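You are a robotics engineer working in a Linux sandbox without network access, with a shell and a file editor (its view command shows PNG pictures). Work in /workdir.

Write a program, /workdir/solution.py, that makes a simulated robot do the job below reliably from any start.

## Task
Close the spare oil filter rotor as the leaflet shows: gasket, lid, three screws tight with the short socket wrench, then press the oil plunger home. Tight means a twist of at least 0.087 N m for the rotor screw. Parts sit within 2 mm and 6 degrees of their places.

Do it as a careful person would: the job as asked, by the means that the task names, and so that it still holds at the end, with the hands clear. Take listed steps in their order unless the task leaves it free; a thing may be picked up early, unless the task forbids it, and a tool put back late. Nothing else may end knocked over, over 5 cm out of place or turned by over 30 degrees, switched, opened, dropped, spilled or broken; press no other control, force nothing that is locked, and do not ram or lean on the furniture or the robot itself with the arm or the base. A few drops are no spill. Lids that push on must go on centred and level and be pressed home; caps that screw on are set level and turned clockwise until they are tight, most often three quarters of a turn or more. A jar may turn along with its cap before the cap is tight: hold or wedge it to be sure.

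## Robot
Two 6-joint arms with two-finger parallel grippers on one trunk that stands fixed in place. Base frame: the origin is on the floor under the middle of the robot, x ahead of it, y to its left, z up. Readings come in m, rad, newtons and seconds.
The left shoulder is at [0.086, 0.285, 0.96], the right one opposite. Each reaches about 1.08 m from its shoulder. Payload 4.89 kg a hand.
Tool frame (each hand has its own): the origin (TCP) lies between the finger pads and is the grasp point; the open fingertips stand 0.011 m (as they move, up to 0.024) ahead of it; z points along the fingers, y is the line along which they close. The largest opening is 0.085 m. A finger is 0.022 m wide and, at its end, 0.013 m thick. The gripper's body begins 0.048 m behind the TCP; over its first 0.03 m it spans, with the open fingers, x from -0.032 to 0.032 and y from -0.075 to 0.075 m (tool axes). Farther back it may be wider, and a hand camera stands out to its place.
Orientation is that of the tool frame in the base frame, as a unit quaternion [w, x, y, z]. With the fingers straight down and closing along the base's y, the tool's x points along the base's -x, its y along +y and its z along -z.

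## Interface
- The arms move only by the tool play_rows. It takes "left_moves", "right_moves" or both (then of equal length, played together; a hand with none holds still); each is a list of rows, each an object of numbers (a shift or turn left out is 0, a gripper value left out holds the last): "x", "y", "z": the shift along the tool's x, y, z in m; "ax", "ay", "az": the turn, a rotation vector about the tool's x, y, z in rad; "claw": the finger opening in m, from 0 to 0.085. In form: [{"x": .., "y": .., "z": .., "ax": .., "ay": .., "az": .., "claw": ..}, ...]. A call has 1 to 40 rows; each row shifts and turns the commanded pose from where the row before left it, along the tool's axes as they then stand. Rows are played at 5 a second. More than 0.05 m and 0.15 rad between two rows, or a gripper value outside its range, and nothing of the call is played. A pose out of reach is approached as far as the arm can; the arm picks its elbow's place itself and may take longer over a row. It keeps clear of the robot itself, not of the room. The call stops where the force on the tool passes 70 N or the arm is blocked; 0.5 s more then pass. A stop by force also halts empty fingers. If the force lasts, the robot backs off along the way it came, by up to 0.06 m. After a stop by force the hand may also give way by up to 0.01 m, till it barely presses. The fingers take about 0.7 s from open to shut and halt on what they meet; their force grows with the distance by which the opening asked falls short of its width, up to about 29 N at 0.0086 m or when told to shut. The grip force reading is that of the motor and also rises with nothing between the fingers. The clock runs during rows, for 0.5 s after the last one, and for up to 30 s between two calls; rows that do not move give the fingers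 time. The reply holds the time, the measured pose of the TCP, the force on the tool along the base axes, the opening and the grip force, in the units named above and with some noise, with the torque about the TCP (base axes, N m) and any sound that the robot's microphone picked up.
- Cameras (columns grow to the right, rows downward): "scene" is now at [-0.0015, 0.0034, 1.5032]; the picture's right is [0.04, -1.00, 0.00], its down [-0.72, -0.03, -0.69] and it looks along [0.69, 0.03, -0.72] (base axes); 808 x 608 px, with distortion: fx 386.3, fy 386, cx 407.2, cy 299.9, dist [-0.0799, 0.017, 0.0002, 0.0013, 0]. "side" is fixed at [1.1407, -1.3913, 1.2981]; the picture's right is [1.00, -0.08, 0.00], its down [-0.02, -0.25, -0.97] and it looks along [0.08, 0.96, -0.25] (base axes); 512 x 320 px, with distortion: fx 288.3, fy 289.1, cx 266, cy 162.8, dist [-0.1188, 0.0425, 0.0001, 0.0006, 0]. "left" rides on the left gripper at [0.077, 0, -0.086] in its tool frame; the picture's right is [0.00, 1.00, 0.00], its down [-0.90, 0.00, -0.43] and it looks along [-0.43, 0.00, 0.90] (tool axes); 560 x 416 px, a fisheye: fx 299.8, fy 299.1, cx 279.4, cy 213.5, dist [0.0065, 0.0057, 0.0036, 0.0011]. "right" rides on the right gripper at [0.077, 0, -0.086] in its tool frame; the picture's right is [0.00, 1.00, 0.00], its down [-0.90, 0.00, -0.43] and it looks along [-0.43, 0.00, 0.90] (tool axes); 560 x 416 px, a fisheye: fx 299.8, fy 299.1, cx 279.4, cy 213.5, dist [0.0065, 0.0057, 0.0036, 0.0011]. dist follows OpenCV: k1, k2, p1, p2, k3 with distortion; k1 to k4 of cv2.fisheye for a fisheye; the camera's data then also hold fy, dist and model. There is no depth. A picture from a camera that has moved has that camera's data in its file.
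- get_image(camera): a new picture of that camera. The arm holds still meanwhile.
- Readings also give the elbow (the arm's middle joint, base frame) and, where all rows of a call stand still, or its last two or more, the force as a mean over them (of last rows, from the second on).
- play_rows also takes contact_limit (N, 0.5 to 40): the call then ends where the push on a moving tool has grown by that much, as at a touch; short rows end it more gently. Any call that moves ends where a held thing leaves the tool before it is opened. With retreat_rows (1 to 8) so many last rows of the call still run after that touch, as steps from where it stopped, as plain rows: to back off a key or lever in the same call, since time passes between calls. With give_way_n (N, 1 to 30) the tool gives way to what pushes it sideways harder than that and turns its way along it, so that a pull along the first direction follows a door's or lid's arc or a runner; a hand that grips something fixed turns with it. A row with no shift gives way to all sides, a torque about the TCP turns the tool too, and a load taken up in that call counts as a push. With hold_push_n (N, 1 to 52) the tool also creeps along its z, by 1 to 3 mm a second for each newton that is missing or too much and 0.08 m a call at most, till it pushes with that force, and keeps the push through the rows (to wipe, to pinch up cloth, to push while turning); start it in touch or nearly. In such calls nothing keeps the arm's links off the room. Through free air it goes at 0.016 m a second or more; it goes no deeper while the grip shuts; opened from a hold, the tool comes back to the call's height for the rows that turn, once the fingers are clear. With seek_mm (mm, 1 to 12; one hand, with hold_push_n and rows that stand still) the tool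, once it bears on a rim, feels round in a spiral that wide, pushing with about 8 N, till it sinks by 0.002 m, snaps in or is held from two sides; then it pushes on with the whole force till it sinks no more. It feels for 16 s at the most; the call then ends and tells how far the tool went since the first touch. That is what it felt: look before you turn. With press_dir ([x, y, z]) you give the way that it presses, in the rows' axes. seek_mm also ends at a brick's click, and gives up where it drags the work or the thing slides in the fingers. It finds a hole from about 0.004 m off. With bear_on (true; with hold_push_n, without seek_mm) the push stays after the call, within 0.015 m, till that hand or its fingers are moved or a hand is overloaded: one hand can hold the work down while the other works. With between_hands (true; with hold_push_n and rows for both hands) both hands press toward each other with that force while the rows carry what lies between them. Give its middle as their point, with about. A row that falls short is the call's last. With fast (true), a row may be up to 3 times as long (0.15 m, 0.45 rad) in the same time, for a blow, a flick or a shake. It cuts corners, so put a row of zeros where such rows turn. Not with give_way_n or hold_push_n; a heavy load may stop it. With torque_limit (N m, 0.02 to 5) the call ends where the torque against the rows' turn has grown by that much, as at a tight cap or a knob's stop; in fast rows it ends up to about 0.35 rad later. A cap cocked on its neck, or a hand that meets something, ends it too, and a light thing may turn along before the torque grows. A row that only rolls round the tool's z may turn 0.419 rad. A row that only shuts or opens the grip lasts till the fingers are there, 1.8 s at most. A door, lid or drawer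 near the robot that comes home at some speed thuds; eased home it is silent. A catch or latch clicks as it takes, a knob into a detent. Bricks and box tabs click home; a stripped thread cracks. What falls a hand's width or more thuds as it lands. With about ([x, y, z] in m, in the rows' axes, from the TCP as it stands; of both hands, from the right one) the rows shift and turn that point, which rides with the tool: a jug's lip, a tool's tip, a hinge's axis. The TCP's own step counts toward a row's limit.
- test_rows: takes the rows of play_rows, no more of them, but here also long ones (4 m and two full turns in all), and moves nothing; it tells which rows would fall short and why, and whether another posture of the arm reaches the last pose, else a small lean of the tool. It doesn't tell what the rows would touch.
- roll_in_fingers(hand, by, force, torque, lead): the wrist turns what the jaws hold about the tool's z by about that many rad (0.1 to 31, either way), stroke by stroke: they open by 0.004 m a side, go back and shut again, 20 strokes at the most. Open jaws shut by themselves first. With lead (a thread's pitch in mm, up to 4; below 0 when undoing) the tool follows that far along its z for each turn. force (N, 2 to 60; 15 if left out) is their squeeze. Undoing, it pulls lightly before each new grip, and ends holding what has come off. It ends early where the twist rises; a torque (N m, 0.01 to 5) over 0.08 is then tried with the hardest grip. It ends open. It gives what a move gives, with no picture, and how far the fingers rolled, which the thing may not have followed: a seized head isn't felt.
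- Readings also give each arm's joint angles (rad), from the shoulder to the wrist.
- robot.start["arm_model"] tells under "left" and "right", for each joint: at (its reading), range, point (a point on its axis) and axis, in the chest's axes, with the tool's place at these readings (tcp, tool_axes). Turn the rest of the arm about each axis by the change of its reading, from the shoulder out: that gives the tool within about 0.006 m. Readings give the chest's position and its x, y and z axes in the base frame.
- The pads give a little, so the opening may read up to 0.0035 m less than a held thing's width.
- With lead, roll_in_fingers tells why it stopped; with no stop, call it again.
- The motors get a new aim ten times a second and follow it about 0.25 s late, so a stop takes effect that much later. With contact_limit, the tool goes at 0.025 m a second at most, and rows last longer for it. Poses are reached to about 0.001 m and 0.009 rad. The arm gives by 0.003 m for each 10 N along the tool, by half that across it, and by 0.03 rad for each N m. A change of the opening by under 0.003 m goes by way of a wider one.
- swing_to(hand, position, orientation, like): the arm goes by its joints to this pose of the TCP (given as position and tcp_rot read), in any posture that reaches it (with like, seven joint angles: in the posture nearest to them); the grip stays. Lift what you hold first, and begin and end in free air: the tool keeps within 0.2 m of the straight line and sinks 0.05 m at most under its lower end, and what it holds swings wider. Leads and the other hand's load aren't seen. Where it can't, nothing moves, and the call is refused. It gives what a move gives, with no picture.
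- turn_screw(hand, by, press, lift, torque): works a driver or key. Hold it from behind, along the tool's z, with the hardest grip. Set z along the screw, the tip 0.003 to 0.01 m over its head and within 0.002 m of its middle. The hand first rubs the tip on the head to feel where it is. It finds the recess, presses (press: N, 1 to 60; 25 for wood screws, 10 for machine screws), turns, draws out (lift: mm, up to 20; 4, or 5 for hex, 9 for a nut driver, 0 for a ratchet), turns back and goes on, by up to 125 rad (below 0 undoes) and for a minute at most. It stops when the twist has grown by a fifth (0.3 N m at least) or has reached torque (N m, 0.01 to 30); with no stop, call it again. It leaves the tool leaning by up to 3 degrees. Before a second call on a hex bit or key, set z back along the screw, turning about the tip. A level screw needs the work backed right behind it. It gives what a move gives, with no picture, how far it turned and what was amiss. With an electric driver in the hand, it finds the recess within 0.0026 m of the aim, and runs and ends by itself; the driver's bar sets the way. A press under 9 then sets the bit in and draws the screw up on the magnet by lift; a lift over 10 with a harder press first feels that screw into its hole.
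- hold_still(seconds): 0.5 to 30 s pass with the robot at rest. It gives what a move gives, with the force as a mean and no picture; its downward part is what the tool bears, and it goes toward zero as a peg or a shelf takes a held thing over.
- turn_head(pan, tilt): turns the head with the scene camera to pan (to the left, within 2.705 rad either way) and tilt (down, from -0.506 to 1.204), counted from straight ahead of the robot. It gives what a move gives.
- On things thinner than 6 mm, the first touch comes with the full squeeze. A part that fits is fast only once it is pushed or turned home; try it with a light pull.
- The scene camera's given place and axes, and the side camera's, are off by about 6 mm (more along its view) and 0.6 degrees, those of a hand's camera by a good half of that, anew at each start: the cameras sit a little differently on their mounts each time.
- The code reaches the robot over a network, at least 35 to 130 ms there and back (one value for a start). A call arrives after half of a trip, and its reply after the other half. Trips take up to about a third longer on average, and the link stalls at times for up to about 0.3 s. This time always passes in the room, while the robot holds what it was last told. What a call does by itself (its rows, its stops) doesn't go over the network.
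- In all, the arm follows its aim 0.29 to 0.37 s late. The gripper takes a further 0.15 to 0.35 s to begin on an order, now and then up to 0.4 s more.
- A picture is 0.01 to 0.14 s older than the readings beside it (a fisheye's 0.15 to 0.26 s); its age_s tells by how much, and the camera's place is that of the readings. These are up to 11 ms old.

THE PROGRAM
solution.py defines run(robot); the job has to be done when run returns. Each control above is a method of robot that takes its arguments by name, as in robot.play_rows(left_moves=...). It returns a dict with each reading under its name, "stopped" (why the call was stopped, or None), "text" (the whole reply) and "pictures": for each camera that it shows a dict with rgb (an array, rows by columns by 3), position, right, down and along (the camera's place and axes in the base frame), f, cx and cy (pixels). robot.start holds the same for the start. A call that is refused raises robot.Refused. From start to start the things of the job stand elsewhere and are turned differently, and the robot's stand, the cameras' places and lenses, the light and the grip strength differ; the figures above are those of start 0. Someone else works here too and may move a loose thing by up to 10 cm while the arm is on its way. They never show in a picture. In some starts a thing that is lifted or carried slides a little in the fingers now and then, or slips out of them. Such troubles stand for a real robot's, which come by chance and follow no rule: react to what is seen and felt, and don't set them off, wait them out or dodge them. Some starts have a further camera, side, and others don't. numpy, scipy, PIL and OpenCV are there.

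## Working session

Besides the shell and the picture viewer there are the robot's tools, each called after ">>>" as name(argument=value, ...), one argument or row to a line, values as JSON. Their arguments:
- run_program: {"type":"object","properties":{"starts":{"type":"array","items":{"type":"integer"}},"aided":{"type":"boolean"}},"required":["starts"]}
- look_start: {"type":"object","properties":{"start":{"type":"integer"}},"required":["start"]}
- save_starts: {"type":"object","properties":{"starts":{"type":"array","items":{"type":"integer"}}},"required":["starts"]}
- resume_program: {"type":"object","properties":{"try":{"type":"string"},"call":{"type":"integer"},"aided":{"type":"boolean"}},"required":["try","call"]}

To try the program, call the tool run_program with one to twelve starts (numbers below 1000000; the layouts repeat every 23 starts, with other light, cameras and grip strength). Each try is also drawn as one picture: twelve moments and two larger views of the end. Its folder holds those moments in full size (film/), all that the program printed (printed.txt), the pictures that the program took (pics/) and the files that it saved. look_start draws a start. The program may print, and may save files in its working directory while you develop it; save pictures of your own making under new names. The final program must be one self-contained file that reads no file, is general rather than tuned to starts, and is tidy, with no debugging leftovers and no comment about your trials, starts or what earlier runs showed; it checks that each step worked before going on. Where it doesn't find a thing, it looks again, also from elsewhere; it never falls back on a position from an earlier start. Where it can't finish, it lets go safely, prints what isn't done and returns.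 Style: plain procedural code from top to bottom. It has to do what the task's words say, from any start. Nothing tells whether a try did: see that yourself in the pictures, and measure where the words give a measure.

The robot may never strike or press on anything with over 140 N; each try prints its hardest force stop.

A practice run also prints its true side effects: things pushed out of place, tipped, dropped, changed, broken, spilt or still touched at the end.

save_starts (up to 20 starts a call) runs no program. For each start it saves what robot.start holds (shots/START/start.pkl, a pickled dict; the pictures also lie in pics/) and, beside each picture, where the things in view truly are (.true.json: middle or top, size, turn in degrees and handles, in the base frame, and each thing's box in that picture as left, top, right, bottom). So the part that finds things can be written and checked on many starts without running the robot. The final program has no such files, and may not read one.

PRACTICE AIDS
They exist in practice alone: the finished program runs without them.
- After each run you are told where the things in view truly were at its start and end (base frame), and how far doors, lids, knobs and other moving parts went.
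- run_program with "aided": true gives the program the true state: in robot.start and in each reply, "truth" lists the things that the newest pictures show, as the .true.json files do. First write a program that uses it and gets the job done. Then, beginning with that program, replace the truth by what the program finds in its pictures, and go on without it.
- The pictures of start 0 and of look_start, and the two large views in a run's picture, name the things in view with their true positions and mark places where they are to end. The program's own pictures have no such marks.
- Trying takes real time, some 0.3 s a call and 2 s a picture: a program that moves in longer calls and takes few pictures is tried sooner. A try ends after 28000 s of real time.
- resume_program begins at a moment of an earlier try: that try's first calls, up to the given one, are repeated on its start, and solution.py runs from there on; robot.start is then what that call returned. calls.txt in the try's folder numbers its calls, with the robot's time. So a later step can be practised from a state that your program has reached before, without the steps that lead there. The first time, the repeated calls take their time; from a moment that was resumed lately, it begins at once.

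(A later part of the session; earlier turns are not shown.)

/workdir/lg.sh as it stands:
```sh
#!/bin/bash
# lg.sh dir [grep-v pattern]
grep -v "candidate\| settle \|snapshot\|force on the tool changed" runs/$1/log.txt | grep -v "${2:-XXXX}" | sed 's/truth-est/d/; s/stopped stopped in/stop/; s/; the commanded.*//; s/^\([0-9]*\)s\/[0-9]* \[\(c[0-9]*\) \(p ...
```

```bash
cd /workdir; cat src/g_wrench.py src/h_run.py src/x_debug.py src/x_res.py; cat off.py
```

```text
# ---------------------------------------------------------------- the wrench

STROKE = np.radians(300)  # five flats of the screw's head
TIGHT = 0.15  # N m; well above the 0.087 asked for, as the reading is noisy


def twist(hand):
    """The torque with which the screw resists a clockwise turn."""
    return float(state["now"][hand + "_wrist_torque"] @ pose_in(hand)[1][:, 2])


def steady_twist(hand):
    readings = []
    for _ in range(4):
        order("hold_still", seconds=0.5)
        readings.append(twist(hand))
    return np.mean(readings)


def spin(hand, angle, **limits):
    """Turns the held wrench clockwise about its own axis while pressing it on the screw."""
    (origin, axes), hold = pose_in(hand), state["held"][hand]["hold"]
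    turns = np.linspace(0.0, -angle, int(abs(angle) / 0.145) + 2)
    rows = rows_through([tool_at(origin, axes @ turn(UP * each), hold) for each in turns])
    return play(hand, rows + [{}], hold_push_n=6, **limits)


def stance(hand, top):
    """The wrench's axes at the start of a stroke; it leans only if the arm would not reach."""
    hold = state["held"][hand]["hold"]
    upright = turn(UP * (arm_heading(hand, top) + STROKE / 2 - bearing(-hold[1][:, 0])))
    inward = unit(at_height(state["arms"][hand]["point"][0] - top, 0.0))
    for lean in np.arange(0.0, 0.16, 0.008):
        axes = turn(lean * np.cross(UP, inward)) @ upright
        if all(reachable(hand, *tool_at(top + 0.009 * UP, axes @ turn(-UP * STROKE * share), hold))
               for share in (0.0, 0.5, 1.0)):
            return axes
    raise Snag("a screw is out of the wrench's reach")


def wind_back(hand, axes):
    """Lifts the socket off the screw and rolls the wrist back to the start of a stroke."""
    position, frame = pose(hand)
    angle = split(hand, position, axes @ state["held"][hand]["hold"][1])[0] - split(hand, position, frame)[0]
    count = int(abs(angle) / 0.41) + 1
    play(hand, [{"z": -0.006}] * 2 + [{}] + [{"az": float(-angle / count)}] * count)


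def draw_tight(hand):
    """Turns on in small steps, as far as the wrist allows; returns whether the screw is tight."""
    tight = False
    for _ in range(10):
        if tight or split(hand, *pose(hand))[0] - arm_heading(hand, pose(hand)[0]) < -2.75:
            break
        spin(hand, 0.14)
        first = twist(hand)  #D
        tight = twist(hand) > TIGHT - 0.02 and steady_twist(hand) > TIGHT
        note("torque", round(first, 2), round(twist(hand), 2), state["now"][hand + "_joint angles"][6], tight, quiet=True)  #D
    for _ in range(4):
        spin(hand, -0.07)
        if twist(hand) < 0.06:
            break
    return tight


def run_down(hand, screw):
    """Turns one screw stroke by stroke; returns whether it got tight."""
    top = screw["origin"] + 0.0157 * UP
    axes = stance(hand, top)
    travel(hand, *drawn_in(hand, *tool_at(top + 0.02 * UP, axes, state["held"][hand]["hold"])))
    tight = False
    for _ in range(10):
        aim(hand, top + 0.008 * axes[:, 2], axes)
        play(hand, [{}] * 5, hold_push_n=6)
        height = pose_in(hand)[0][2] - top[2]
        if not -0.011 < height < 0.003:
            note("wrench height", (pose_in(hand)[0] - top) * 1e3)  #D
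            break
        tight = spin(hand, STROKE, torque_limit=0.15) and draw_tight(hand)
        note("stroke", round(height * 1e3, 1), (pose_in(hand)[0] - top) * 1e3, np.array(state["now"][hand + "_wrist_torque"]), tight, quiet=True)  #D
        if tight:
            break
        wind_back(hand, axes)
    back_off(hand, 0.015)
    return tight


def tighten_screws():
    hand = pick_up("wrench", [])
    inspect(hand)
    for screw in fitted("screw"):
        for _ in range(5):
            screw["tight"] = screw.get("tight") or run_down(hand, screw)
            if screw["tight"]:
                break
            inspect(hand)
        else:
            raise Snag("a screw did not get tight")


def put_wrench_back():
    origin, axes = state["block"]
    hand = pick_up("wrench", [])
    seat = insert(hand, [[(origin, axes), (origin, turn(UP * np.pi) @ axes)]], 0.036)
    feel(hand, UP * (origin[2] - 0.002 - pose_in(hand)[0][2]), 0.002, 8.0)
    note("wrench back", (pose_in(hand)[0] - origin) * 1e3)  #D
    if pose_in(hand)[0][2] > origin[2] + 0.018:
        raise Snag("the wrench did not go into its block")
    wrench = release(hand, seat)
    hub, _, fit = match(wrench["views"], LOOKS["wrench hub"], [seat], 0.008, 0.0003)
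    note("hub", (hub - origin) * 1e3, fit)  #D
    if fit < LEAST_FIT["wrench"]:
        raise Snag("the wrench does not stand in its block")
    record(wrench)


# ---------------------------------------------------------------- the job

STEPS = (
    (study_bench, "finding the rotor and its parts"),
    (fit_gasket, "laying the gasket"),
    (fit_lid, "fitting the lid"),
    (fit_screws, "setting the screws in"),
    (tighten_screws, "tightening the screws"),
    (put_wrench_back, "putting the wrench back"),
    (fit_plunger, "pressing the plunger home"),
)


def recover():
    """Takes stock after a snag: a part that has left the fingers will be looked for again."""
    order("hold_still", seconds=1.0)
    for hand in HANDS:
        if hand in state["held"] and not holding(hand):
            let_go(hand)
        if hand not in state["held"]:
            play(hand, [{"claw": min(opening(hand) + 0.006, 0.085)}])
        withdraw(hand)


def attempt(step, count):
    """Runs a step, and again after each snag; returns whether it worked."""
    for index in range(count):
        try:
            if index:
                recover()
            dump(step.__name__)  #D
            step()
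            note("done", step.__name__)  #D
            return True
        except (Snag, state["robot"].Refused) as snag:
            print("Snag:", snag)
            note("SNAG", step.__name__, str(snag)[:90])  #D
    return False


def clear_away():
    """Sets down on the bench whatever is still held, and takes both hands away."""
    for hand in [hand for hand in HANDS if holding(hand)]:
        axes = attitude(0.0, 0.9 * (state["held"][hand]["grip"] is GRIPS["wrench"]))
        travel(hand, at_height(free_spot([hand]), 0.9), axes)
        feel(hand, -0.14 * UP, 0.004, 4.0)
        let_go(hand)
    for hand in HANDS:
        withdraw(hand)
    move_both({hand: parked(hand) for hand in HANDS})


def run(robot):
    state.update(robot=robot, now=dict(robot.start), arms=robot.start["arm_model"], held={},
                 mount={hand: np.zeros(6) for hand in HANDS})
    state["last seen"] = {}
    for index, (step, _) in enumerate(STEPS):
        if not attempt(step, 5):
            print("Not done:", ", ".join(words for _, words in STEPS[index:]))
            break
    else:
        print("The rotor is closed.")
    attempt(clear_away, 3)


# ---------------------------------------------------------------- development aids
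import pickle, time, traceback
np.set_printoptions(precision=4, suppress=True, linewidth=250)
DBG = dict(calls=0, n=0, t0=time.time(), truth=[], pics=[])
NAMES = {'gasket': 'rotor gasket', 'lid': 'rotor lid', 'screw': 'rotor screw', 'plunger': 'oil plunger', 'wrench': 'short socket wrench'}
def fmt(x):
    if isinstance(x, np.ndarray): return str(np.round(x, 4 if np.abs(x).max(initial=0) < 1.2 and x.shape == (3,) and x[2] > 0.7 and x[0] > 0.5 else 2).tolist()).replace(' ', '')
    return str(round(float(x), 4)) if isinstance(x, (float, np.floating)) else str(x)
def note(*a, quiet=False):
    line = f"[c{DBG['calls']} p{DBG['n']}] " + ' '.join(map(fmt, a))
    open('log.txt', 'a').write(f"{state['now'].get('clock', 0):.0f}s/{time.time() - DBG['t0']:.0f} " + line + '\n')
    if not quiet and VERBOSE: _print(line)
VERBOSE = False
_print = print
def print(*a):
    if a[0] != 'Snag:': _print(*a)
class Quit(Exception): pass
LIMIT = 1350
_order = order
def order(control, **arguments):
    DBG['calls'] += 1
    if state['now'].get('clock', 0) > LIMIT: raise Quit('time')
    reply = _order(control, **arguments)
    if reply.get('stopped'): note('stopped', reply['stopped'][:110], quiet=True)
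    if 'sound' in reply['text'] or 'heard' in reply['text']: note('sound', [l for l in reply['text'].split('\n') if 'sound' in l or 'heard' in l], quiet=True)
    if control == 'get_image':
        h = arguments['camera']; pic = dict(reply['pictures'][h]); pic['png'] = cv2.imencode('.png', pic.pop('rgb'))[1]
        DBG['truth'] = reply.get('truth') or []; DBG['n'] += 1
        held = {k: dict(kind=v['kind'], hold=v['hold']) for k, v in state['held'].items()}
        with open('pics.pkl', 'ab') as f:
            pickle.dump(dict(pic=pic, hand=h, pose=pose(h), opening=opening(h), truth=DBG['truth'], poses={k: pose(k) for k in HANDS}, held=held, call=DBG['calls']), f)
    return reply
def snapshot(hand, tag):
    order('get_image', camera=hand); note('snapshot', tag, quiet=True)
    if hand in state['held']: check(dict(kind=state['held'][hand]['kind'], origin=pose_in(hand)[0], axes=pose_in(hand)[1]), 'held')
def check(part, tag):
    T = [t for t in DBG['truth'] if t['name'] == NAMES[part['kind']]]
    if not T: return note('check', part['kind'], tag, 'no truth', quiet=True)
    c = middle(part); t = min(T, key=lambda t: np.linalg.norm(c - t['centre']))
    note('check', part['kind'], tag, 'truth-est', (t['centre'] - c) * 1e3, 'tilt', t['tilt'], 'yaw', t['yaw'], round(np.degrees(bearing(part['axes'][:, 0])), 1), np.array(t['centre']), quiet=True)
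_look = look
def look(hand):
    view = _look(hand); view['index'] = DBG['n'] - 1 + DBG.get('base', 0); return view
def dump(tag):
    import zlib
    keep = {k: v for k, v in state.items() if k not in ('robot', 'now', 'parts')}
    keep['parts'] = [dict(p, views=[v['index'] for v in p.get('views', [])[:2]]) for p in state.get('parts', [])]
    keep['chest'] = state['now']['chest position']
    open(f"state_{DBG['calls']:04d}_{tag}.z", 'wb').write(zlib.compress(pickle.dumps(keep)))
    if tag == 'fit_gasket': note('rotor', state['rotor'][0], np.degrees(bearing(state['rotor'][1][:, 0])), [(p['kind'][0], round(p['fit'], 2)) for p in state['parts']])
_search = search
def search(kind, near=None):
    try: part = _search(kind, near)
    except Snag:
        note('truth', [(np.array(t['centre']), t['tilt'], t['yaw']) for t in DBG['truth'] if t['name'] == NAMES[kind]]); raise Quit('lost ' + kind)
    check(part, 'found'); return part
_run = run
def run(robot):
    try: _run(robot)
    except Quit as q: note('QUIT', str(q)); print('QUIT', q)
    except Exception: note('CRASH', traceback.format_exc()); print(traceback.format_exc()[-400:])
    note('end'); print(sum('SNAG' in l for l in open('log.txt')), 'snags')


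def entries(path):
    out = []
    with open(path, 'rb') as f:
        while True:
            try: out.append(pickle.load(f))
            except EOFError: return out
class Replay:
    def get_image(self, camera):
        v = self.v; p, R = v['pose']; q = Rotation.from_matrix(R).as_quat(); h = v['hand']
        return {'pictures': {h: dict(v['pic'], rgb=cv2.imdecode(v['pic']['png'], 1))}, h + '_position': p, h + '_tcp_rot': [q[3], *q[:3]], h + '_gripper_width': v['opening']}
def restore(robot, folder, call):
    """State as dumped at this call of an earlier try."""
    import zlib, glob
    global order
    state.update(pickle.loads(zlib.decompress(open(glob.glob(f'/workdir/runs/{folder}/state_{call:04d}_*.z')[0], 'rb').read())))
    E = entries(f'/workdir/runs/{folder}/pics.pkl'); keep, order = order, _order
    state.update(robot=Replay(), now={})
    for p in state['parts']:
        views = []
        for i in p['views']:
            if i < len(E): state['robot'].v = E[i]; views.append(dict(_look(E[i]['hand']), index=i))
        p['views'] = views
    for held in state['held'].values():
        held['grip'] = GRIPS[held['kind']] if held['grip'] == GRIPS[held['kind']] else STEM_GRIPS[held['kind']]
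    order = keep; DBG['calls'] = call; DBG['base'] = 10000
    state.update(robot=robot, now=dict(robot.start)); state['now'].setdefault('chest position', state['chest'])
def go_on(first):
    names = [s.__name__ for s, _ in STEPS]
    for step, words in STEPS[names.index(first):]:
        if not attempt(step, 5): print('Not done:', words); break
    attempt(clear_away, 3)
import sys,pickle,time,warnings,numpy as np,cv2,glob
import dset
from dset import mosaic,label
from scipy.spatial.transform import Rotation
def build(*parts):
    g={}
    src=''.join(open(f'src/{p}.py').read() for p in parts)
    open('v/_off.py','w').write(src)
    exec(compile(src,'v/_off.py','exec'),g); return g
class Fake:
    def get_image(self,camera):
        v=self.v; p,R=v['pose']; q=Rotation.from_matrix(R).as_quat(); h=v['hand']
        return {'pictures':{h:v['pic']},h+'_position':p,h+'_tcp_rot':[q[3],*q[:3]],h+'_gripper_width':v['opening']}
def setup(g,s):
    st=pickle.load(open(f'shots/{s%40}/start.pkl','rb'))
    g['state'].clear(); g['state'].update(robot=Fake(),now=st,arms=st['arm_model'],mount={h:np.zeros(6) for h in('left','right')})
def view(g,v):
    if 'rgb' not in v['pic']: v['pic']['rgb']=cv2.imdecode(v['pic']['png'],1)
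    g['state']['robot'].v=v; return g['look'](v['hand'])
def truth(d,name,keys=None):
    out=[]
    for k,v in d.items():
        if isinstance(v,dict) and (keys is None or k.startswith(keys)):
            for t in v['truth']:
                if t['name']==name and not any(np.linalg.norm(np.array(t['centre'])-u['centre'])<0.003 for u in out): out.append(t)
    return out
def crop(g,v,c,half=20,k=7,outl=(),gain=110):
    uv=g['project'](v,np.array(c)); M=np.array([[-k,0,k*(half+uv[0])],[0,-k,k*(half+uv[1])]])
    im=cv2.warpAffine(np.nan_to_num(v['colour']),M,(2*half*k,2*half*k),flags=cv2.INTER_CUBIC)
    im=np.clip(np.clip(im,0,9)**0.8*gain*1.3,0,255).astype(np.uint8)
    for layers,o,A,col in outl:
        for _,shape in layers:
            for pts,ink in shape:
                q=g['project'](v,o+pts@A.T)@M[:,:2].T+M[:,2]
                cv2.polylines(im,[cv2.convexHull(np.rint(q*16).astype(np.int32))],True,col,1,cv2.LINE_AA,4)
    return im
def entries(run):
    out=[]
    with open(f'runs/{run}/pics.pkl','rb') as f:
        while True:
            try: out.append(pickle.load(f))
            except EOFError: return out
def load_state(g,run,name='state_study_bench.pkl'):
    setup(g,int(run.split('start')[1])); g['state'].update(pickle.load(open(f'runs/{run}/{name}','rb'))); g['note']=lambda *a,**k:None
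ALL=('a_core','b_cam','c_match','d_find','e_plan','f_steps','g_wrench')
```

```bash
cd /workdir; for s in 4 5 6 7 8 9 10 11 12 13 14 16; do echo "== $s"; ./lg.sh 026_start$s | grep "SNAG\|QUIT\|CRASH\| done \|end" | cut -c1-110; done
```

```text
== 4
76 c49p21 done study_bench
130 c76p26 done fit_gasket
160 c94p29 done fit_lid
194 c113p31 SNAG fit_screws a screw does not stand in its hole
245 c144p36 SNAG fit_screws a screw does not stand in its hole
297 c175p41 SNAG fit_screws a screw does not stand in its hole
317 c189p44 done fit_screws
957 c431p51 done tighten_screws
971 c437p51 SNAG put_wrench_back the wrench did not go into its block
996 c451p52 done put_wrench_back
1112 c514p61 SNAG fit_plunger the plunger is not home
1170 c556p80 QUIT lost plunger
1170 c556p80 end
== 5
72 c49p21 done study_bench
128 c79p26 done fit_gasket
156 c97p29 done fit_lid
239 c139p37 SNAG fit_screws a screw does not stand in its hole
301 c175p43 SNAG fit_screws the screw cannot be brought to its place
306 c179p43 SNAG fit_screws the screw cannot be brought to its place
312 c183p43 SNAG fit_screws the screw cannot be brought to its place
317 c187p43 SNAG fit_screws the screw cannot be brought to its place
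337 c194p43 done clear_away
337 c194p43 end
== 6
71 c49p21 done study_bench
118 c75p25 done fit_gasket
149 c96p28 done fit_lid
176 c112p30 SNAG fit_screws a screw does not stand in its hole
224 c142p34 SNAG fit_screws stopped in row 2 (right hand): the held thing left the tool
270 c173p39 SNAG fit_screws a screw does not stand in its hole
289 c187p42 done fit_screws
844 c437p49 done tighten_screws
858 c444p49 SNAG put_wrench_back the wrench did not go into its block
882 c458p50 done put_wrench_back
962 c507p55 SNAG fit_plunger the plunger is not home
1014 c549p74 QUIT lost plunger
1014 c549p74 end
== 7
72 c49p21 done study_bench
120 c76p25 done fit_gasket
150 c96p28 done fit_lid
217 c137p32 SNAG fit_screws a screw does not stand in its hole
267 c170p37 done fit_screws
966 c479p48 done tighten_screws
1053 c520p54 SNAG put_wrench_back the wrench did not go into its hole
1164 c582p60 SNAG put_wrench_back the wrench did not go into its hole
1239 c627p62 SNAG put_wrench_back the wrench did not go into its block
1258 c638p62 SNAG put_wrench_back the wrench did not go into its block
1282 c653p63 done put_wrench_back
1353 c694p66 QUIT time
1353 c694p66 end
== 8
79 c49p21 done study_bench
130 c76p25 done fit_gasket
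158 c93p28 done fit_lid
213 c123p34 SNAG fit_screws a screw does not stand in its hole
282 c162p40 SNAG fit_screws the screw was not passed on
322 c183p42 SNAG fit_screws the screw was not passed on
359 c202p44 SNAG fit_screws the screw was not passed on
397 c221p46 SNAG fit_screws the screw was not passed on
418 c229p46 done clear_away
418 c229p46 end
== 9
74 c49p21 done study_bench
119 c73p25 done fit_gasket
186 c111p32 SNAG fit_lid the lid does not lie in its place
236 c153p51 QUIT lost lid
236 c153p51 end
== 10
72 c49p21 done study_bench
109 c68p24 done fit_gasket
138 c86p27 done fit_lid
241 c146p35 SNAG fit_screws a screw does not stand in its hole
294 c182p40 SNAG fit_screws a screw does not stand in its hole
314 c196p43 done fit_screws
1319 c553p58 SNAG tighten_screws a screw did not get tight
1357 c572p60 QUIT time
1357 c572p60 end
== 11
73 c49p21 done study_bench
98 c59p22 SNAG fit_gasket stopped in row 12 (left hand): the held thing left the tool
132 c83p26 SNAG fit_gasket stopped in row 5 (left hand): the held thing left the tool
186 c120p32 done fit_gasket
204 c131p33 SNAG fit_lid stopped in row 8 (left hand): the held thing left the tool
237 c154p37 SNAG fit_lid stopped in row 5 (left hand): the held thing left the tool
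296 c191p44 done fit_lid
326 c208p46 SNAG fit_screws a screw does not stand in its hole
382 c242p51 SNAG fit_screws a screw does not stand in its hole
431 c273p56 SNAG fit_screws a screw does not stand in its hole
449 c287p59 done fit_screws
994 c528p66 done tighten_screws
1012 c537p66 SNAG put_wrench_back the wrench did not go into its block
1148 c621p72 SNAG put_wrench_back the wrench did not go into its hole
1170 c633p72 SNAG put_wrench_back the wrench did not go into its block
1193 c647p73 done put_wrench_back
1239 c675p76 done fit_plunger
1244 c678p76 done clear_away
1244 c678p76 end
== 12
76 c49p21 done study_bench
112 c67p24 done fit_gasket
145 c87p27 done fit_lid
175 c104p29 SNAG fit_screws a screw does not stand in its hole
223 c135p34 SNAG fit_screws a screw does not stand in its hole
273 c165p39 SNAG fit_screws a screw does not stand in its hole
348 c215p57 SNAG fit_screws the screw is out of reach
372 c229p60 done fit_screws
815 c424p63 done tighten_screws
840 c438p64 done put_wrench_back
892 c469p67 done fit_plunger
898 c472p67 done clear_away
898 c472p67 end
== 13
76 c49p21 done study_bench
111 c67p24 done fit_gasket
141 c86p27 done fit_lid
172 c105p29 SNAG fit_screws a screw does not stand in its hole
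259 c159p36 SNAG fit_screws a screw does not stand in its hole
280 c173p39 done fit_screws
807 c378p46 done tighten_screws
822 c385p46 SNAG put_wrench_back the wrench did not go into its block
845 c398p47 SNAG put_wrench_back the wrench does not stand in its block
986 c494p84 QUIT lost wrench
986 c494p84 end
== 14
73 c49p21 done study_bench
109 c69p24 done fit_gasket
142 c93p27 done fit_lid
199 c127p33 SNAG fit_screws a screw does not stand in its hole
247 c159p38 SNAG fit_screws a screw does not stand in its hole
391 c244p48 SNAG fit_screws the screw cannot be brought to its place
396 c248p48 SNAG fit_screws the screw cannot be brought to its place
401 c252p48 SNAG fit_screws the screw cannot be brought to its place
420 c259p48 done clear_away
420 c259p48 end
== 16
72 c49p21 done study_bench
108 c67p24 done fit_gasket
139 c87p27 done fit_lid
170 c107p29 SNAG fit_screws a screw does not stand in its hole
299 c182p38 SNAG fit_screws a screw does not stand in its hole
334 c205p44 SNAG fit_screws the screw is out of reach
357 c219p47 SNAG fit_screws the screw is out of reach
378 c233p50 SNAG fit_screws the screw is out of reach
383 c236p50 done clear_away
383 c236p50 end
```

```bash
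cd /workdir; ./lg.sh 026_start4 "stroke\|torque\| stop " | sed -n 1,140p | cut -c1-125
```

```text
57 c39p18 calibrate 41 0.269
76 c49p21 done study_bench
76 c49p21 rotor [0.734,0.07,0.792] -0.0156 [('g', 0.43), ('l', 0.65), ('w', 0.35), ('p', 0.71), ('s', 0.6), ('s', 0.59), ('s'
76 c49p21 plan gasket left room 9.8 tool [0.08,1.0,0.0] [0.0,0.0,-1.0]
89 c52p22 still_there gasket [0.18,-0.09] 0.58
89 c52p22 check gasket before d [0.78,-0.01,0.25] tilt 0 yaw -65.0 25.3 [0.675,0.23,0.753]
96 c56p22 shut gasket 74.1 [-0.14,-0.31,0.1]
103 c60p23 in hand gasket [0.5,-0.37,-0.0] 1.1459 0.487
103 c60p23 check gasket in hand d [0.32,0.42,0.95] tilt 2 yaw 30.0 121.3 [0.735,0.071,0.818]
111 c66p24 laid gasket [2.49,0.35] -6.03 0.61
111 c66p24 check gasket laid d [0.5,-0.38,0.25] tilt 1 yaw 24.0 114.0 [0.737,0.07,0.793]
121 c71p25 laid gasket [-0.2,0.27] -1.9 0.59
121 c71p25 check gasket laid d [1.19,0.7,0.25] tilt 0 yaw 28.0 118.1 [0.735,0.071,0.793]
130 c76p26 laid gasket [0.01,0.07] -1.16 0.59
130 c76p26 check gasket laid d [0.99,-0.09,0.25] tilt 0 yaw 29.0 118.8 [0.735,0.07,0.793]
130 c76p26 check gasket set d [0.99,-0.02,0.25] tilt 0 yaw 29.0 120.0 [0.735,0.07,0.793]
130 c76p26 done fit_gasket
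130 c76p26 plan lid left room 25.8 tool [-0.61,-0.79,0.0] [0.0,0.0,-1.0]
136 c80p27 still_there lid [0.11,-0.41] 0.6
136 c80p27 check lid before d [1.31,0.51,0.25] tilt 0 yaw -158.0 52.1 [0.827,0.225,0.752]
144 c84p27 shut lid 20.2 [-0.36,-0.61,0.19]
150 c88p28 in hand lid [0.47,-0.59,-0.01] -0.2865 0.489
150 c88p28 check lid in hand d [0.91,0.01,0.18] tilt 0 yaw 150.0 -0.4 [0.735,0.07,0.822]
158 c91p28 touch lid [0.0,0.0] [-0.06,0.71,0.21]
160 c94p29 laid lid [0.45,0.87] 0.16 0.63
160 c94p29 check lid laid d [0.55,0.11,0.25] tilt 0 yaw 150.0 0.1 [0.735,0.071,0.8]
160 c94p29 check lid set d [0.99,0.98,0.25] tilt 0 yaw 150.0 -0.0 [0.735,0.071,0.8]
160 c94p29 done fit_lid
160 c94p29 plan screw right room 34.4 tool [-0.97,-0.26,0.0] [0.0,0.0,-1.0]
160 c94p29 plan screw right room 14.0 tool [-0.87,-0.5,0.0] [0.0,0.0,-1.0]
160 c94p29 plan screw left room 25.1 tool [-0.97,0.26,0.0] [0.0,0.0,-1.0]
169 c98p30 still_there screw [0.04,0.06] 0.53
169 c98p30 check screw before d [1.01,0.65,0.15] tilt 0 yaw 36.0 0.0 [0.615,-0.197,0.748]
179 c105p30 shut screw 9.2 [0.19,0.41,-0.1]
191 c110p30 touch screw [0.0,0.0] [0.05,-0.23,0.0]
194 c113p31 in hole? [-0.63,-0.12] 0.54 0.59
194 c113p31 SNAG fit_screws a screw does not stand in its hole
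215 c127p34 in hole? [-0.02,-0.02] 0.65 0.51
215 c127p34 check screw set d [0.99,-0.01,0.15] tilt 0 yaw 17.0 0.0 [0.763,0.07,0.8]
215 c127p34 in hole? [1.39,3.1] 0.19 1.22
215 c127p34 in hole? [2.38,0.67] 0.19 1.21
215 c127p34 plan screw right room 14.0 tool [-0.87,-0.5,0.0] [0.0,0.0,-1.0]
215 c127p34 plan screw left room 25.1 tool [-0.97,0.26,0.0] [0.0,0.0,-1.0]
222 c130p35 still_there screw [-0.09,-0.17] 0.62
222 c130p35 check screw before d [1.48,0.46,0.15] tilt 0 yaw -15.0 0.0 [0.638,0.053,0.748]
230 c135p35 shut screw 8.3 [0.21,0.32,-0.0]
243 c141p35 touch screw [0.0,0.0] [0.2,0.63,-0.2]
245 c144p36 in hole? [-0.03,-0.38] 0.66 0.8
245 c144p36 SNAG fit_screws a screw does not stand in its hole
267 c158p39 in hole? [0.19,0.29] 0.44 0.38
267 c158p39 check screw set d [0.99,-0.27,0.15] tilt 0 yaw -45.0 0.0 [0.721,0.094,0.8]
267 c158p39 in hole? [-0.85,-2.09] 0.19 1.24
267 c158p39 plan screw right room 14.0 tool [-0.87,-0.5,0.0] [0.0,0.0,-1.0]
273 c161p40 still_there screw [-0.02,-0.02] 0.51
273 c161p40 check screw before d [0.92,0.26,0.15] tilt 0 yaw 24.0 0.0 [0.811,-0.014,0.748]
280 c165p40 shut screw 7.9 [0.17,0.06,-0.1]
294 c172p40 touch screw [0.0,0.0] [0.3,-0.65,-0.9]
297 c175p41 in hole? [-0.87,-0.37] 0.41 0.45
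297 c175p41 SNAG fit_screws a screw does not stand in its hole
317 c189p44 in hole? [0.19,0.42] 0.57 0.45
317 c189p44 check screw set d [1.0,0.22,0.15] tilt 0 yaw 45.0 0.0 [0.721,0.046,0.8]
317 c189p44 done fit_screws
317 c189p44 plan wrench right room 36.0 tool [-0.01,-1.0,0.0] [0.0,0.0,-1.0]
322 c192p45 still_there wrench [-0.77,-0.34] 0.34
322 c192p45 check wrench before d [1.34,0.53,0.0] tilt 0 yaw 0.0 89.4 [0.8,-0.13,0.807]
330 c196p45 shut wrench 11.7 [0.57,-0.34,0.0]
341 c201p46 inspect wrench [0.36,-0.0,1.51] [0.0,0.15,0.0] 0.41
341 c201p46 check wrench inspected d [0.27,-2.02,1.79] tilt 45 yaw -90.0 0.1 [0.644,0.142,0.921]
345 c203p47 inspect wrench [0.0,0.98,-1.5] [0.52,-0.0,-0.0] 0.32
345 c203p47 check wrench inspected d [1.68,15.16,-15.1] tilt 45 yaw 0.0 89.5 [0.645,0.142,0.92]
534 c265p48 inspect wrench [-10.02,0.07,0.86] [-0.04,-5.79,0.01] 0.37
534 c265p48 check wrench inspected d [7.57,-3.11,0.53] tilt 45 yaw -84.0 -4.2 [0.649,0.14,0.919]
538 c267p49 inspect wrench [-0.01,0.42,-1.35] [-0.92,-0.0,0.01] 0.35
538 c267p49 check wrench inspected d [1.54,13.41,-15.5] tilt 51 yaw 3.0 90.1 [0.645,0.145,0.924]
913 c400p50 inspect wrench [9.83,-0.01,1.58] [0.0,6.24,0.02] 0.38
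913 c400p50 check wrench inspected d [0.88,-3.12,1.3] tilt 45 yaw -83.0 0.1 [0.643,0.14,0.92]
917 c402p51 inspect wrench [0.0,-0.74,-1.73] [0.41,0.0,0.0] 0.31
917 c402p51 check wrench inspected d [0.98,15.6,-13.97] tilt 45 yaw 3.0 89.9 [0.645,0.14,0.919]
957 c431p51 done tighten_screws
969 c436p51 touch wrench [0.0,0.0] [0.95,0.19,27.43]
971 c437p51 wrench back [1.27,0.19,27.43]
971 c437p51 SNAG put_wrench_back the wrench did not go into its block
985 c445p51 touch wrench [0.0,0.0] [-0.08,-0.55,35.54]
990 c447p51 touch wrench [0.0,0.5] [0.12,0.72,25.04]
994 c448p51 wrench back [-0.08,0.92,-0.46]
996 c451p52 hub [-0.6,0.0,0.0] 0.352
996 c451p52 check wrench set d [1.34,0.53,0.0] tilt 0 yaw 5.0 89.4 [0.8,-0.13,0.807]
996 c451p52 done put_wrench_back
996 c451p52 plan plunger left room 13.6 tool [-0.87,0.5,0.0] [0.0,0.0,-1.0]
1004 c455p53 still_there plunger [0.47,-0.14] 0.72
1004 c455p53 check plunger before d [0.88,-0.02,0.0] tilt 0 yaw 111.0 0.0 [0.759,-0.05,0.751]
1008 c457p53 blocked plunger [0.74,-0.12,6.6]
1026 c467p56 search plunger [0.758,-0.0504,0.74] [0.0,0.0,1.0] 0.7057
1026 c467p56 check plunger found d [0.99,0.4,0.0] tilt 0 yaw 111.0 0.0 [0.759,-0.05,0.751]
1026 c467p56 plan plunger right room 14.7 tool [-0.94,-0.25,-0.25] [0.24,0.06,-0.97]
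1034 c470p57 still_there plunger [0.22,-0.21] 0.51
1034 c470p57 check plunger before d [0.9,0.45,0.0] tilt 0 yaw 111.0 0.0 [0.759,-0.05,0.751]
1042 c474p57 shut plunger 14.9 [-0.28,-0.2,0.1]
1053 c479p57 touch plunger [0.0,0.0] [1.62,0.6,9.88]
1057 c482p57 touch plunger [0.0,0.0] [-0.59,-0.08,8.8]
1060 c484p57 touch plunger [0.5,0.0] [0.11,-0.18,9.2]
1064 c487p57 touch plunger [0.0,1.0] [-0.62,0.51,9.31]
1068 c490p57 touch plunger [0.5,0.75] [1.04,0.44,9.8]
1071 c492p57 touch plunger [0.5,-1.0] [-0.29,-0.38,8.5]
1082 c498p58 inspect plunger [-19.26,0.07,5.47] [-0.04,-13.7,0.02] 0.23
1082 c498p58 check plunger inspected d [-15.89,-2.95,1.9] tilt 46 yaw 100.0 -10.8 [0.749,-0.044,0.919]
1086 c500p59 inspect plunger [0.02,-5.15,-3.37] [3.03,0.01,0.01] 0.14
1086 c500p59 check plunger inspected d [-4.6,-10.9,-10.75] tilt 31 yaw -174.0 69.4 [0.747,-0.043,0.92]
1102 c506p59 touch plunger [0.0,0.0] [0.02,0.51,0.21]
1103 c507p59 plunger down [0.7,0.09,-0.98]
1106 c509p59 sound ['heard: thud, thud, thud']
1110 c512p60 plunger pressed False -3.2
1112 c514p61 SNAG fit_plunger the plunger is not home
1170 c556p80 truth []
1170 c556p80 QUIT lost plunger
1170 c556p80 end
```

```bash
cd /workdir; echo "in-hole stats (fit bare) and next line kind"; for s in 4 5 6 7 8 10 11 12 13 14 16; do ./lg.sh 026_start$s | grep "in hole" | awk '{printf "%s/%s ", $(NF-1), $NF}'; echo; done; echo; for s in 4 6 7 11 12; do echo "== $s"; ./lg.sh 026_start$s | grep "plunger" | grep -v "plan \|rotor\|before" | cut -c1-120; done
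```

```text
in-hole stats (fit bare) and next line kind
0.54/0.59 0.65/0.51 0.19/1.22 0.19/1.21 0.66/0.8 0.44/0.38 0.19/1.24 0.41/0.45 0.57/0.45 
0.64/0.57 0.2/1.0 0.19/1.06 0.2/1.08 
0.61/0.75 0.56/0.54 0.21/1.12 0.14/1.05 0.52/0.5 0.13/1.07 0.54/0.79 0.45/0.36 
0.54/0.42 0.65/0.72 0.43/0.42 0.23/1.18 0.45/0.45 
0.66/0.76 0.67/0.54 0.21/1.16 0.15/1.17 
0.53/0.5 0.34/0.46 0.49/0.48 0.18/1.22 0.39/0.49 0.38/0.34 
0.61/0.74 0.61/0.56 0.18/1.04 0.16/1.03 0.49/0.67 0.5/0.4 0.15/1.02 0.48/0.58 0.54/0.52 
0.6/0.73 0.56/0.48 0.17/1.07 0.2/1.11 0.58/0.76 0.45/0.4 0.19/1.11 0.4/0.44 0.47/0.47 0.52/0.49 
0.67/0.73 0.76/0.54 0.17/1.2 0.16/1.2 0.58/0.48 0.66/0.82 0.55/0.34 
0.62/0.69 0.64/0.58 0.16/1.08 0.16/1.09 0.53/0.57 0.6/0.51 0.17/1.09 
0.6/0.73 0.52/0.53 0.15/1.05 0.22/1.08 0.48/0.41 0.53/0.72 0.41/0.39 0.22/1.08 0.24/1.07 0.23/1.1 

== 4
1004 c455p53 still_there plunger [0.47,-0.14] 0.72
1008 c457p53 blocked plunger [0.74,-0.12,6.6]
1026 c467p56 search plunger [0.758,-0.0504,0.74] [0.0,0.0,1.0] 0.7057
1026 c467p56 check plunger found d [0.99,0.4,0.0] tilt 0 yaw 111.0 0.0 [0.759,-0.05,0.751]
1034 c470p57 still_there plunger [0.22,-0.21] 0.51
1042 c474p57 shut plunger 14.9 [-0.28,-0.2,0.1]
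1053 c479p57 touch plunger [0.0,0.0] [1.62,0.6,9.88]
1057 c482p57 touch plunger [0.0,0.0] [-0.59,-0.08,8.8]
1060 c484p57 touch plunger [0.5,0.0] [0.11,-0.18,9.2]
1064 c487p57 touch plunger [0.0,1.0] [-0.62,0.51,9.31]
1068 c490p57 touch plunger [0.5,0.75] [1.04,0.44,9.8]
1071 c492p57 touch plunger [0.5,-1.0] [-0.29,-0.38,8.5]
1082 c498p58 inspect plunger [-19.26,0.07,5.47] [-0.04,-13.7,0.02] 0.23
1082 c498p58 check plunger inspected d [-15.89,-2.95,1.9] tilt 46 yaw 100.0 -10.8 [0.749,-0.044,0.919]
1086 c500p59 inspect plunger [0.02,-5.15,-3.37] [3.03,0.01,0.01] 0.14
1086 c500p59 check plunger inspected d [-4.6,-10.9,-10.75] tilt 31 yaw -174.0 69.4 [0.747,-0.043,0.92]
1102 c506p59 touch plunger [0.0,0.0] [0.02,0.51,0.21]
1103 c507p59 plunger down [0.7,0.09,-0.98]
1110 c512p60 plunger pressed False -3.2
1112 c514p61 SNAG fit_plunger the plunger is not home
1170 c556p80 QUIT lost plunger
== 6
889 c462p51 still_there plunger [-0.16,0.76] 0.37
897 c467p51 shut plunger 14.9 [0.3,0.62,-0.06]
908 c472p51 touch plunger [0.0,0.0] [0.03,-0.23,9.01]
911 c474p51 touch plunger [0.0,0.75] [-0.57,0.34,8.65]
915 c478p51 touch plunger [0.75,0.5] [0.33,-0.06,9.39]
918 c480p51 touch plunger [0.5,1.0] [0.43,1.74,9.9]
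921 c482p51 touch plunger [-0.5,-1.0] [-0.37,-1.76,10.05]
924 c484p51 touch plunger [0.75,0.75] [1.03,0.94,9.99]
934 c490p52 inspect plunger [-28.8,-0.09,12.8] [0.11,-38.8,-0.02] 0.29
934 c490p52 check plunger inspected d [-22.04,-6.23,5.23] tilt 51 yaw -137.0 -7.0 [0.643,0.092,0.917]
938 c492p53 inspect plunger [0.01,3.93,1.46] [-4.03,0.01,0.0] 0.05
938 c492p53 check plunger inspected d [2.64,-22.58,-9.65] tilt 17 yaw -55.0 88.6 [0.644,0.091,0.918]
954 c499p53 touch plunger [0.0,0.0] [-0.36,0.99,-0.31]
955 c500p53 plunger down [-0.36,1.09,-2.51]
961 c505p54 plunger pressed False -3.8
962 c507p55 SNAG fit_plunger the plunger is not home
1014 c549p74 QUIT lost plunger
== 7
1289 c657p64 still_there plunger [1.01,-0.1] 0.66
1296 c661p64 shut plunger 14.8 [-0.43,0.12,0.0]
1307 c666p64 touch plunger [0.0,0.0] [0.14,-2.4,10.4]
1310 c668p64 touch plunger [0.0,0.0] [0.56,0.79,9.4]
1313 c670p64 touch plunger [-0.25,-0.25] [-0.35,-0.97,10.4]
1316 c672p64 touch plunger [-0.25,0.0] [-0.56,0.7,8.9]
1320 c675p64 touch plunger [0.25,-0.25] [-0.4,1.09,8.8]
1323 c678p64 touch plunger [0.25,-0.25] [1.04,-0.7,10.4]
1334 c684p65 inspect plunger [16.27,0.02,-6.09] [-0.02,15.32,0.01] 0.22
1334 c684p65 check plunger inspected d [11.32,5.38,-5.5] tilt 45 yaw -64.0 21.5 [0.755,0.03,0.918]
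1337 c686p66 inspect plunger [-0.0,-0.34,2.11] [3.64,-0.0,0.01] 0.16
1337 c686p66 check plunger inspected d [0.3,13.05,5.74] tilt 45 yaw 14.0 105.8 [0.756,0.03,0.92]
1353 c693p66 touch plunger [0.0,0.0] [0.33,0.65,2.74]
== 11
1200 c651p74 still_there plunger [-0.2,-0.42] 0.6
1207 c655p74 shut plunger 14.6 [0.43,-0.06,-0.2]
1219 c661p74 touch plunger [0.0,0.0] [0.98,-0.52,9.0]
1223 c664p74 touch plunger [-0.25,0.0] [-0.36,0.98,9.0]
1227 c666p74 touch plunger [-0.25,-0.25] [0.04,-0.12,0.9]
1228 c667p74 plunger down [-0.2,0.03,-0.4]
1238 c673p75 plunger pressed True -0.9
1239 c675p76 check plunger set d [-0.32,0.25,-0.0] tilt 0 yaw -75.0 15.0 [0.735,0.071,0.813]
1239 c675p76 done fit_plunger
== 12
848 c442p65 still_there plunger [0.22,-0.38] 0.57
858 c449p65 shut plunger 14.7 [-0.06,0.67,0.1]
869 c454p65 touch plunger [0.0,0.0] [0.61,0.07,9.09]
872 c456p65 touch plunger [-0.5,0.0] [-0.09,-0.13,8.99]
877 c460p65 touch plunger [-0.5,0.75] [0.05,1.09,7.62]
880 c461p65 plunger down [0.45,1.19,-0.58]
891 c467p66 plunger pressed True -1.0
892 c469p67 check plunger set d [0.29,0.56,-0.0] tilt 0 yaw 6.0 -0.0 [0.785,0.07,0.813]
892 c469p67 done fit_plunger
```

```bash
cd /workdir; ./lg.sh 026_start4 | sed -n '/done fit_screws/,/done tighten/p' | grep "stroke\|torque\|height\|inspect " | awk '{ if ($3=="torque") printf "  t%s/%s", $4,$5; else printf "\n%s", $0 }' | cut -c1-170
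```

```text
341 c201p46 inspect wrench [0.36,-0.0,1.51] [0.0,0.15,0.0] 0.41
345 c203p47 inspect wrench [0.0,0.98,-1.5] [0.52,-0.0,-0.0] 0.32
365 c210p47 stroke -0.0 [-0.37,0.24,-0.7] [-0.03,0.11,0.0] False
380 c214p47 stroke -1.0 [0.57,0.16,-1.48] [0.01,-0.1,-0.01] False
396 c219p47 stroke -1.4 [0.44,0.05,-1.9] [0.0,0.06,-0.03] False
413 c224p47 stroke -1.9 [-0.08,-0.86,-2.7] [-0.11,0.1,-0.03] False
430 c230p47 stroke -2.7 [0.97,-1.37,-3.18] [-0.15,-0.11,0.02] False
447 c235p47 stroke -3.3 [1.96,-1.05,-11.09] [-0.1,-0.15,0.0] False
464 c241p47 stroke -4.7 [1.34,-1.09,-11.19] [-0.16,-0.11,0.02] False
481 c246p47 stroke -5.0 [0.56,-2.29,-11.08] [-0.31,-0.13,0.06] False
499 c253p47 stroke -5.4 [0.95,-2.09,-11.28] [-0.14,-0.15,0.03] False
516 c258p47 stroke -4.0 [1.15,-2.31,-11.18] [-0.19,0.09,0.02] False
534 c265p48 inspect wrench [-10.02,0.07,0.86] [-0.04,-5.79,0.01] 0.37
538 c267p49 inspect wrench [-0.01,0.42,-1.35] [-0.92,-0.0,0.01] 0.35
557 c273p49 stroke -3.2 [1.37,-0.85,-3.98] [-0.13,0.05,-0.02] False
572 c278p49 stop row 33 (right hand): the torque grew by the amount asked  t0.14/0.05  t0.18/0.09  t0.25/0.18
591 c294p49 stroke -4.0 [3.21,0.76,-10.17] [-0.05,0.07,-0.02] True
615 c302p49 stroke -0.7 [1.16,-0.07,-1.27] [-0.02,0.03,0.0] False
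630 c306p49 stroke -1.0 [1.37,-0.16,-1.77] [-0.05,0.04,0.02] False
646 c310p49 stroke -1.7 [0.84,-0.31,-2.58] [0.0,0.09,0.03] False
661 c314p49 stroke -2.5 [1.5,-0.27,-3.27] [0.03,-0.01,0.0] False
678 c319p49 stroke -3.1 [1.14,-0.46,-3.67] [-0.02,0.02,0.03] False
693 c323p49 stroke -3.4 [2.07,-0.88,-4.27] [-0.13,0.1,-0.02] False
707 c327p49 stop row 29 (right hand): the torque grew by the amount asked  t0.17/0.11  t0.24/0.08  t0.37/0.19
725 c343p49 stroke -3.6 [2.33,0.89,-10.07] [0.03,0.05,0.0] True
748 c351p49 stroke -0.7 [2.25,-0.46,-6.56] [-0.16,-0.06,-0.01] False
764 c355p49 stroke -1.3 [1.84,-0.7,-1.98] [-0.08,0.11,0.02] False
780 c360p49 stroke -1.9 [1.81,-1.0,-2.57] [-0.17,-0.01,-0.02] False
795 c364p49 stroke -2.3 [1.45,-0.72,-2.58] [-0.02,0.01,0.01] False
812 c369p49 stroke -2.8 [1.55,-1.08,-8.97] [-0.05,-0.01,0.01] False
828 c374p49 stroke -3.3 [1.53,0.01,-3.87] [0.05,0.05,0.0] False
846 c380p49 stroke -3.9 [0.93,-0.51,-4.48] [0.01,0.11,0.0] False
862 c384p49 stroke -4.6 [-2.75,1.79,-11.07] [0.24,0.55,0.06] False
878 c388p49 stroke -4.6 [1.65,0.22,-4.87] [0.09,0.06,0.0] False
894 c393p49 stroke -4.6 [1.14,0.62,-4.87] [0.17,0.05,-0.02] False
913 c400p50 inspect wrench [9.83,-0.01,1.58] [0.0,6.24,0.02] 0.38
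917 c402p51 inspect wrench [0.0,-0.74,-1.73] [0.41,0.0,0.0] 0.31
932 c409p51 stop row 12 (right hand): the torque grew by the amount asked  t0.18/0.07  t0.24/0.09  t0.26/0.09  t0.33/0.11
955 c430p51 stroke -4.4 [0.43,0.51,-10.17] [0.01,-0.04,-0.01] True
```

```bash
cd /workdir; ./lg.sh 026_start12 | sed -n '/done fit_screws/,/done tighten/p' | grep "stroke\|torque\|height\|inspect " | awk '{ if ($3=="torque") printf "  t%s/%s", $4,$5; else printf "\n%s", $0 }' | cut -c1-170; sed -n 240,262p runs/026_start12/calls.txt | cut -c1-150
```

```text
398 c243p62 inspect wrench [0.11,-0.0,1.08] [0.0,0.29,0.0] 0.4
402 c245p63 inspect wrench [-0.01,0.13,-1.82] [-0.49,0.0,0.0] 0.37
421 c252p63 stroke 0.5 [0.57,-0.1,-5.52] [0.01,0.06,0.02] False
439 c258p63 stroke -4.5 [0.56,0.4,-6.73] [-0.09,0.04,0.01] False
457 c265p63 stroke -5.0 [0.17,0.48,-7.34] [0.0,0.02,-0.01] False
472 c269p63 stroke -5.0 [-0.04,0.08,-8.24] [-0.04,0.05,0.01] False
490 c275p63 stroke -4.2 [0.59,0.39,-8.92] [-0.01,0.0,0.05] False
505 c279p63 stroke -3.7 [0.46,0.69,-9.54] [-0.01,0.05,0.03] False
514 c283p63 stop row 7 (right hand): the torque grew by the amount asked  t0.2/0.05  t0.19/0.11  t0.23/0.08  t0.34/0.13
537 c304p63 stroke -4.6 [0.5,1.22,-9.6] [0.0,0.01,-0.03] True
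555 c311p63 stroke -0.4 [0.11,0.57,-1.06] [-0.02,-0.07,0.03] False
572 c317p63 stroke -0.8 [0.29,0.38,-2.06] [-0.04,0.05,0.01] False
589 c322p63 stroke -2.2 [0.31,0.27,-2.86] [-0.02,0.03,-0.02] False
606 c328p63 stroke -3.0 [0.2,0.56,-8.76] [-0.02,0.04,0.01] False
622 c333p63 stroke -3.0 [0.21,0.37,-4.36] [-0.02,-0.05,0.01] False
638 c337p63 stroke -3.7 [0.18,0.56,-5.06] [-0.05,-0.01,0.01] False
650 c341p63 stop row 22 (right hand): the torque grew by the amount asked  t0.17/0.1  t0.2/0.06  t0.26/0.14  t0.33/0.11  t0.39/0.13
679 c367p63 stroke -4.5 [0.33,0.21,-10.26] [0.0,0.02,-0.03] True
701 c375p63 stroke -0.8 [0.63,0.48,-2.16] [-0.02,0.06,0.0] False
717 c380p63 stroke -1.9 [0.12,0.58,-7.46] [-0.01,-0.05,0.0] False
732 c384p63 stroke -2.1 [0.21,0.78,-3.36] [0.12,0.02,0.04] False
748 c389p63 stroke -2.6 [0.41,0.67,-3.86] [-0.01,0.07,-0.01] False
765 c394p63 stroke -4.0 [0.11,0.49,-4.66] [0.13,0.03,0.04] False
780 c398p63 stroke -4.1 [0.12,0.68,-5.36] [0.0,-0.08,0.01] False
790 c402p63 stop row 14 (right hand): the torque grew by the amount asked  t0.18/0.06  t0.24/0.09  t0.3/0.09  t0.3/0.14
814 c423p63 stroke -4.9 [1.38,1.0,-10.65] [0.04,0.05,-0.02] True
240 392.6 s play_rows
241 393.8 s play_rows
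242 398.1 s play_rows
243 398.2 s get_image
244 402.0 s play_rows
245 402.1 s get_image
246 403.6 s play_rows
247 407.9 s play_rows
248 409.1 s play_rows
249 410.2 s play_rows
250 411.2 s play_rows
251 412.9 s play_rows
252 421.3 s play_rows
253 425.5 s play_rows
254 426.6 s play_rows
255 427.6 s play_rows
256 428.5 s play_rows
257 430.3 s play_rows
258 438.6 s play_rows
259 442.6 s play_rows
260 443.8 s play_rows
261 444.7 s play_rows
262 445.7 s play_rows
```

```bash
cd /workdir; for s in 6 7 11 12 13; do echo "== $s"; ./lg.sh 026_start$s | sed -n '/done tighten/,/done put_wr/p' | grep -v "check wrench insp\| stop " | cut -d' ' -f3- | sed 's/touch wrench/T/; s/inspect wrench/I/' | cut -c1-90 | head -50; done
```

```text
== 6
done tighten_screws
T [0.0,0.0] [0.6,0.31,28.71]
wrench back [0.96,0.31,28.71]
SNAG put_wrench_back the wrench did not go into its block
T [0.0,0.0] [0.49,-0.67,36.61]
T [-0.25,0.25] [-0.11,0.13,26.41]
wrench back [-0.97,-0.17,0.9]
hub [-0.38,-0.73,0.0] 0.3634
check wrench set d [-2.0,-0.34,0.0] tilt 0 yaw 4.0 89.4 [0.799,-0.18,0.807]
done put_wrench_back
== 7
done tighten_screws
T [0.0,0.0] [0.83,-0.21,37.23]
I [0.2,-0.01,1.82] [-0.0,0.29,0.0] 0.41
I [-0.02,0.36,-2.2] [0.09,-0.0,-0.0] 0.34
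T [0.0,0.0] [-1.27,0.84,37.7]
I [-0.11,-0.0,1.5] [0.0,-0.29,-0.0] 0.43
I [0.0,-0.4,-1.8] [0.01,-0.0,0.0] 0.35
T [0.0,0.0] [-0.6,1.99,37.8]
I [2.54,0.01,2.22] [0.0,0.74,-0.0] 0.44
I [-0.0,-0.12,-2.28] [0.25,0.0,-0.0] 0.35
SNAG put_wrench_back the wrench did not go into its hole
T [0.0,0.0] [-1.56,-0.16,38.07]
I [-0.17,0.01,2.27] [-0.0,0.15,-0.0] 0.44
I [-0.01,0.03,-2.07] [-1.3,-0.0,0.01] 0.31
T [0.0,0.0] [3.13,0.54,37.96]
I [0.21,-0.0,1.47] [0.0,0.0,0.0] 0.43
I [-0.01,0.3,1.24] [1.51,0.0,0.01] 0.31
T [0.0,0.0] [2.32,0.29,35.31]
T [0.0,0.0] [0.05,0.13,35.09]
T [-0.25,-0.75] [-0.33,-0.72,35.4]
T [1.0,0.0] [2.08,-0.4,35.09]
T [0.75,0.0] [0.35,0.33,34.99]
T [-1.0,0.5] [-0.65,0.9,35.61]
I [13.95,0.04,-1.94] [-0.02,4.91,-0.02] 0.45
I [-0.0,0.1,-1.52] [-0.19,0.0,0.0] 0.37
SNAG put_wrench_back the wrench did not go into its hole
T [0.0,0.0] [0.44,-0.94,36.96]
T [0.0,0.25] [-0.0,0.59,36.77]
T [-0.5,-0.25] [0.07,-0.06,36.95]
T [-1.0,-0.25] [-1.41,-0.11,37.06]
T [1.0,0.25] [0.88,-0.09,36.77]
T [-0.5,-1.0] [-0.84,-0.92,36.76]
I [4.39,-0.0,1.93] [0.0,0.0,0.0] 0.44
I [0.01,-0.27,-1.68] [0.18,-0.0,0.0] 0.38
T [0.0,0.0] [0.73,-0.16,36.61]
T [-0.5,0.0] [-0.91,-0.26,36.77]
T [0.0,0.5] [-0.21,1.04,28.77]
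wrench back [0.09,1.14,28.77]
SNAG put_wrench_back the wrench did not go into its block
T [0.0,0.0] [-0.43,1.18,28.8]
wrench back [-0.2,0.83,28.61]
SNAG put_wrench_back the wrench did not go into its block
T [0.0,0.0] [0.53,0.15,26.36]
wrench back [1.34,0.51,0.76]
hub [1.63,0.56,0.0] 0.3729
check wrench set d [-0.25,1.16,0.0] tilt 0 yaw 1.0 87.7 [0.8,-0.28,0.807]
done put_wrench_back
== 11
done tighten_screws
T [0.0,0.0] [0.35,0.68,28.04]
wrench back [0.35,0.88,28.04]
SNAG put_wrench_back the wrench did not go into its block
T [0.0,0.0] [1.23,-1.72,36.14]
T [0.0,0.0] [-0.0,-0.28,36.03]
T [0.0,0.75] [-0.68,0.57,36.15]
T [0.75,0.5] [0.92,1.43,35.93]
T [0.75,0.25] [0.6,0.6,36.13]
T [-0.75,-0.75] [-0.57,-1.62,36.14]
I [0.99,0.0,1.98] [-0.0,0.29,-0.0] 0.32
I [-0.02,-0.02,-4.27] [0.14,0.0,-0.0] 0.22
T [0.0,0.0] [1.18,0.68,37.71]
I [7.59,0.02,2.63] [-0.01,3.44,0.0] 0.32
I [0.0,0.22,-1.03] [0.1,0.0,0.0] 0.24
T [0.0,0.0] [0.82,-0.22,35.8]
T [-0.25,0.25] [-0.85,-0.56,35.8]
T [0.0,0.5] [1.02,0.07,35.79]
T [-0.25,0.5] [-0.25,-0.49,35.79]
T [-0.25,0.75] [-0.33,-0.34,35.8]
T [-0.25,0.75] [1.19,0.38,35.7]
I [7.98,-0.03,0.54] [0.01,3.73,0.0] 0.36
I [0.01,-0.09,-1.31] [0.82,0.0,0.0] 0.27
SNAG put_wrench_back the wrench did not go into its hole
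T [0.0,0.0] [-0.26,-0.42,27.85]
wrench back [-0.08,-0.4,27.85]
SNAG put_wrench_back the wrench did not go into its block
T [0.0,0.0] [-0.5,0.74,25.85]
wrench back [-0.9,1.18,-0.05]
hub [-0.05,-0.6,0.0] 0.3076
check wrench set d [-0.1,0.12,0.0] tilt 0 yaw 4.0 89.4 [0.8,-0.13,0.807]
done put_wrench_back
== 12
done tighten_screws
T [0.0,0.0] [-0.03,-0.13,34.94]
T [-0.25,0.75] [-0.06,1.09,26.05]
wrench back [0.14,1.29,-0.75]
hub [-0.55,0.88,0.0] 0.4387
check wrench set d [-0.36,0.32,0.0] tilt 0 yaw 5.0 89.4 [0.85,-0.13,0.807]
done put_wrench_back
== 13
done tighten_screws
T [0.0,0.0] [1.18,0.59,25.58]
wrench back [1.87,0.39,24.69]
SNAG put_wrench_back the wrench did not go into its block
T [0.0,0.0] [-1.24,-0.76,26.21]
wrench back [-0.58,-1.71,-1.89]
hub [-3.84,2.83,0.0] 0.1151
SNAG put_wrench_back the wrench does not stand in its block
truth [(array([ 0.858, -0.155,  0.785]), 88, 168.0)]
QUIT lost wrench
end
```

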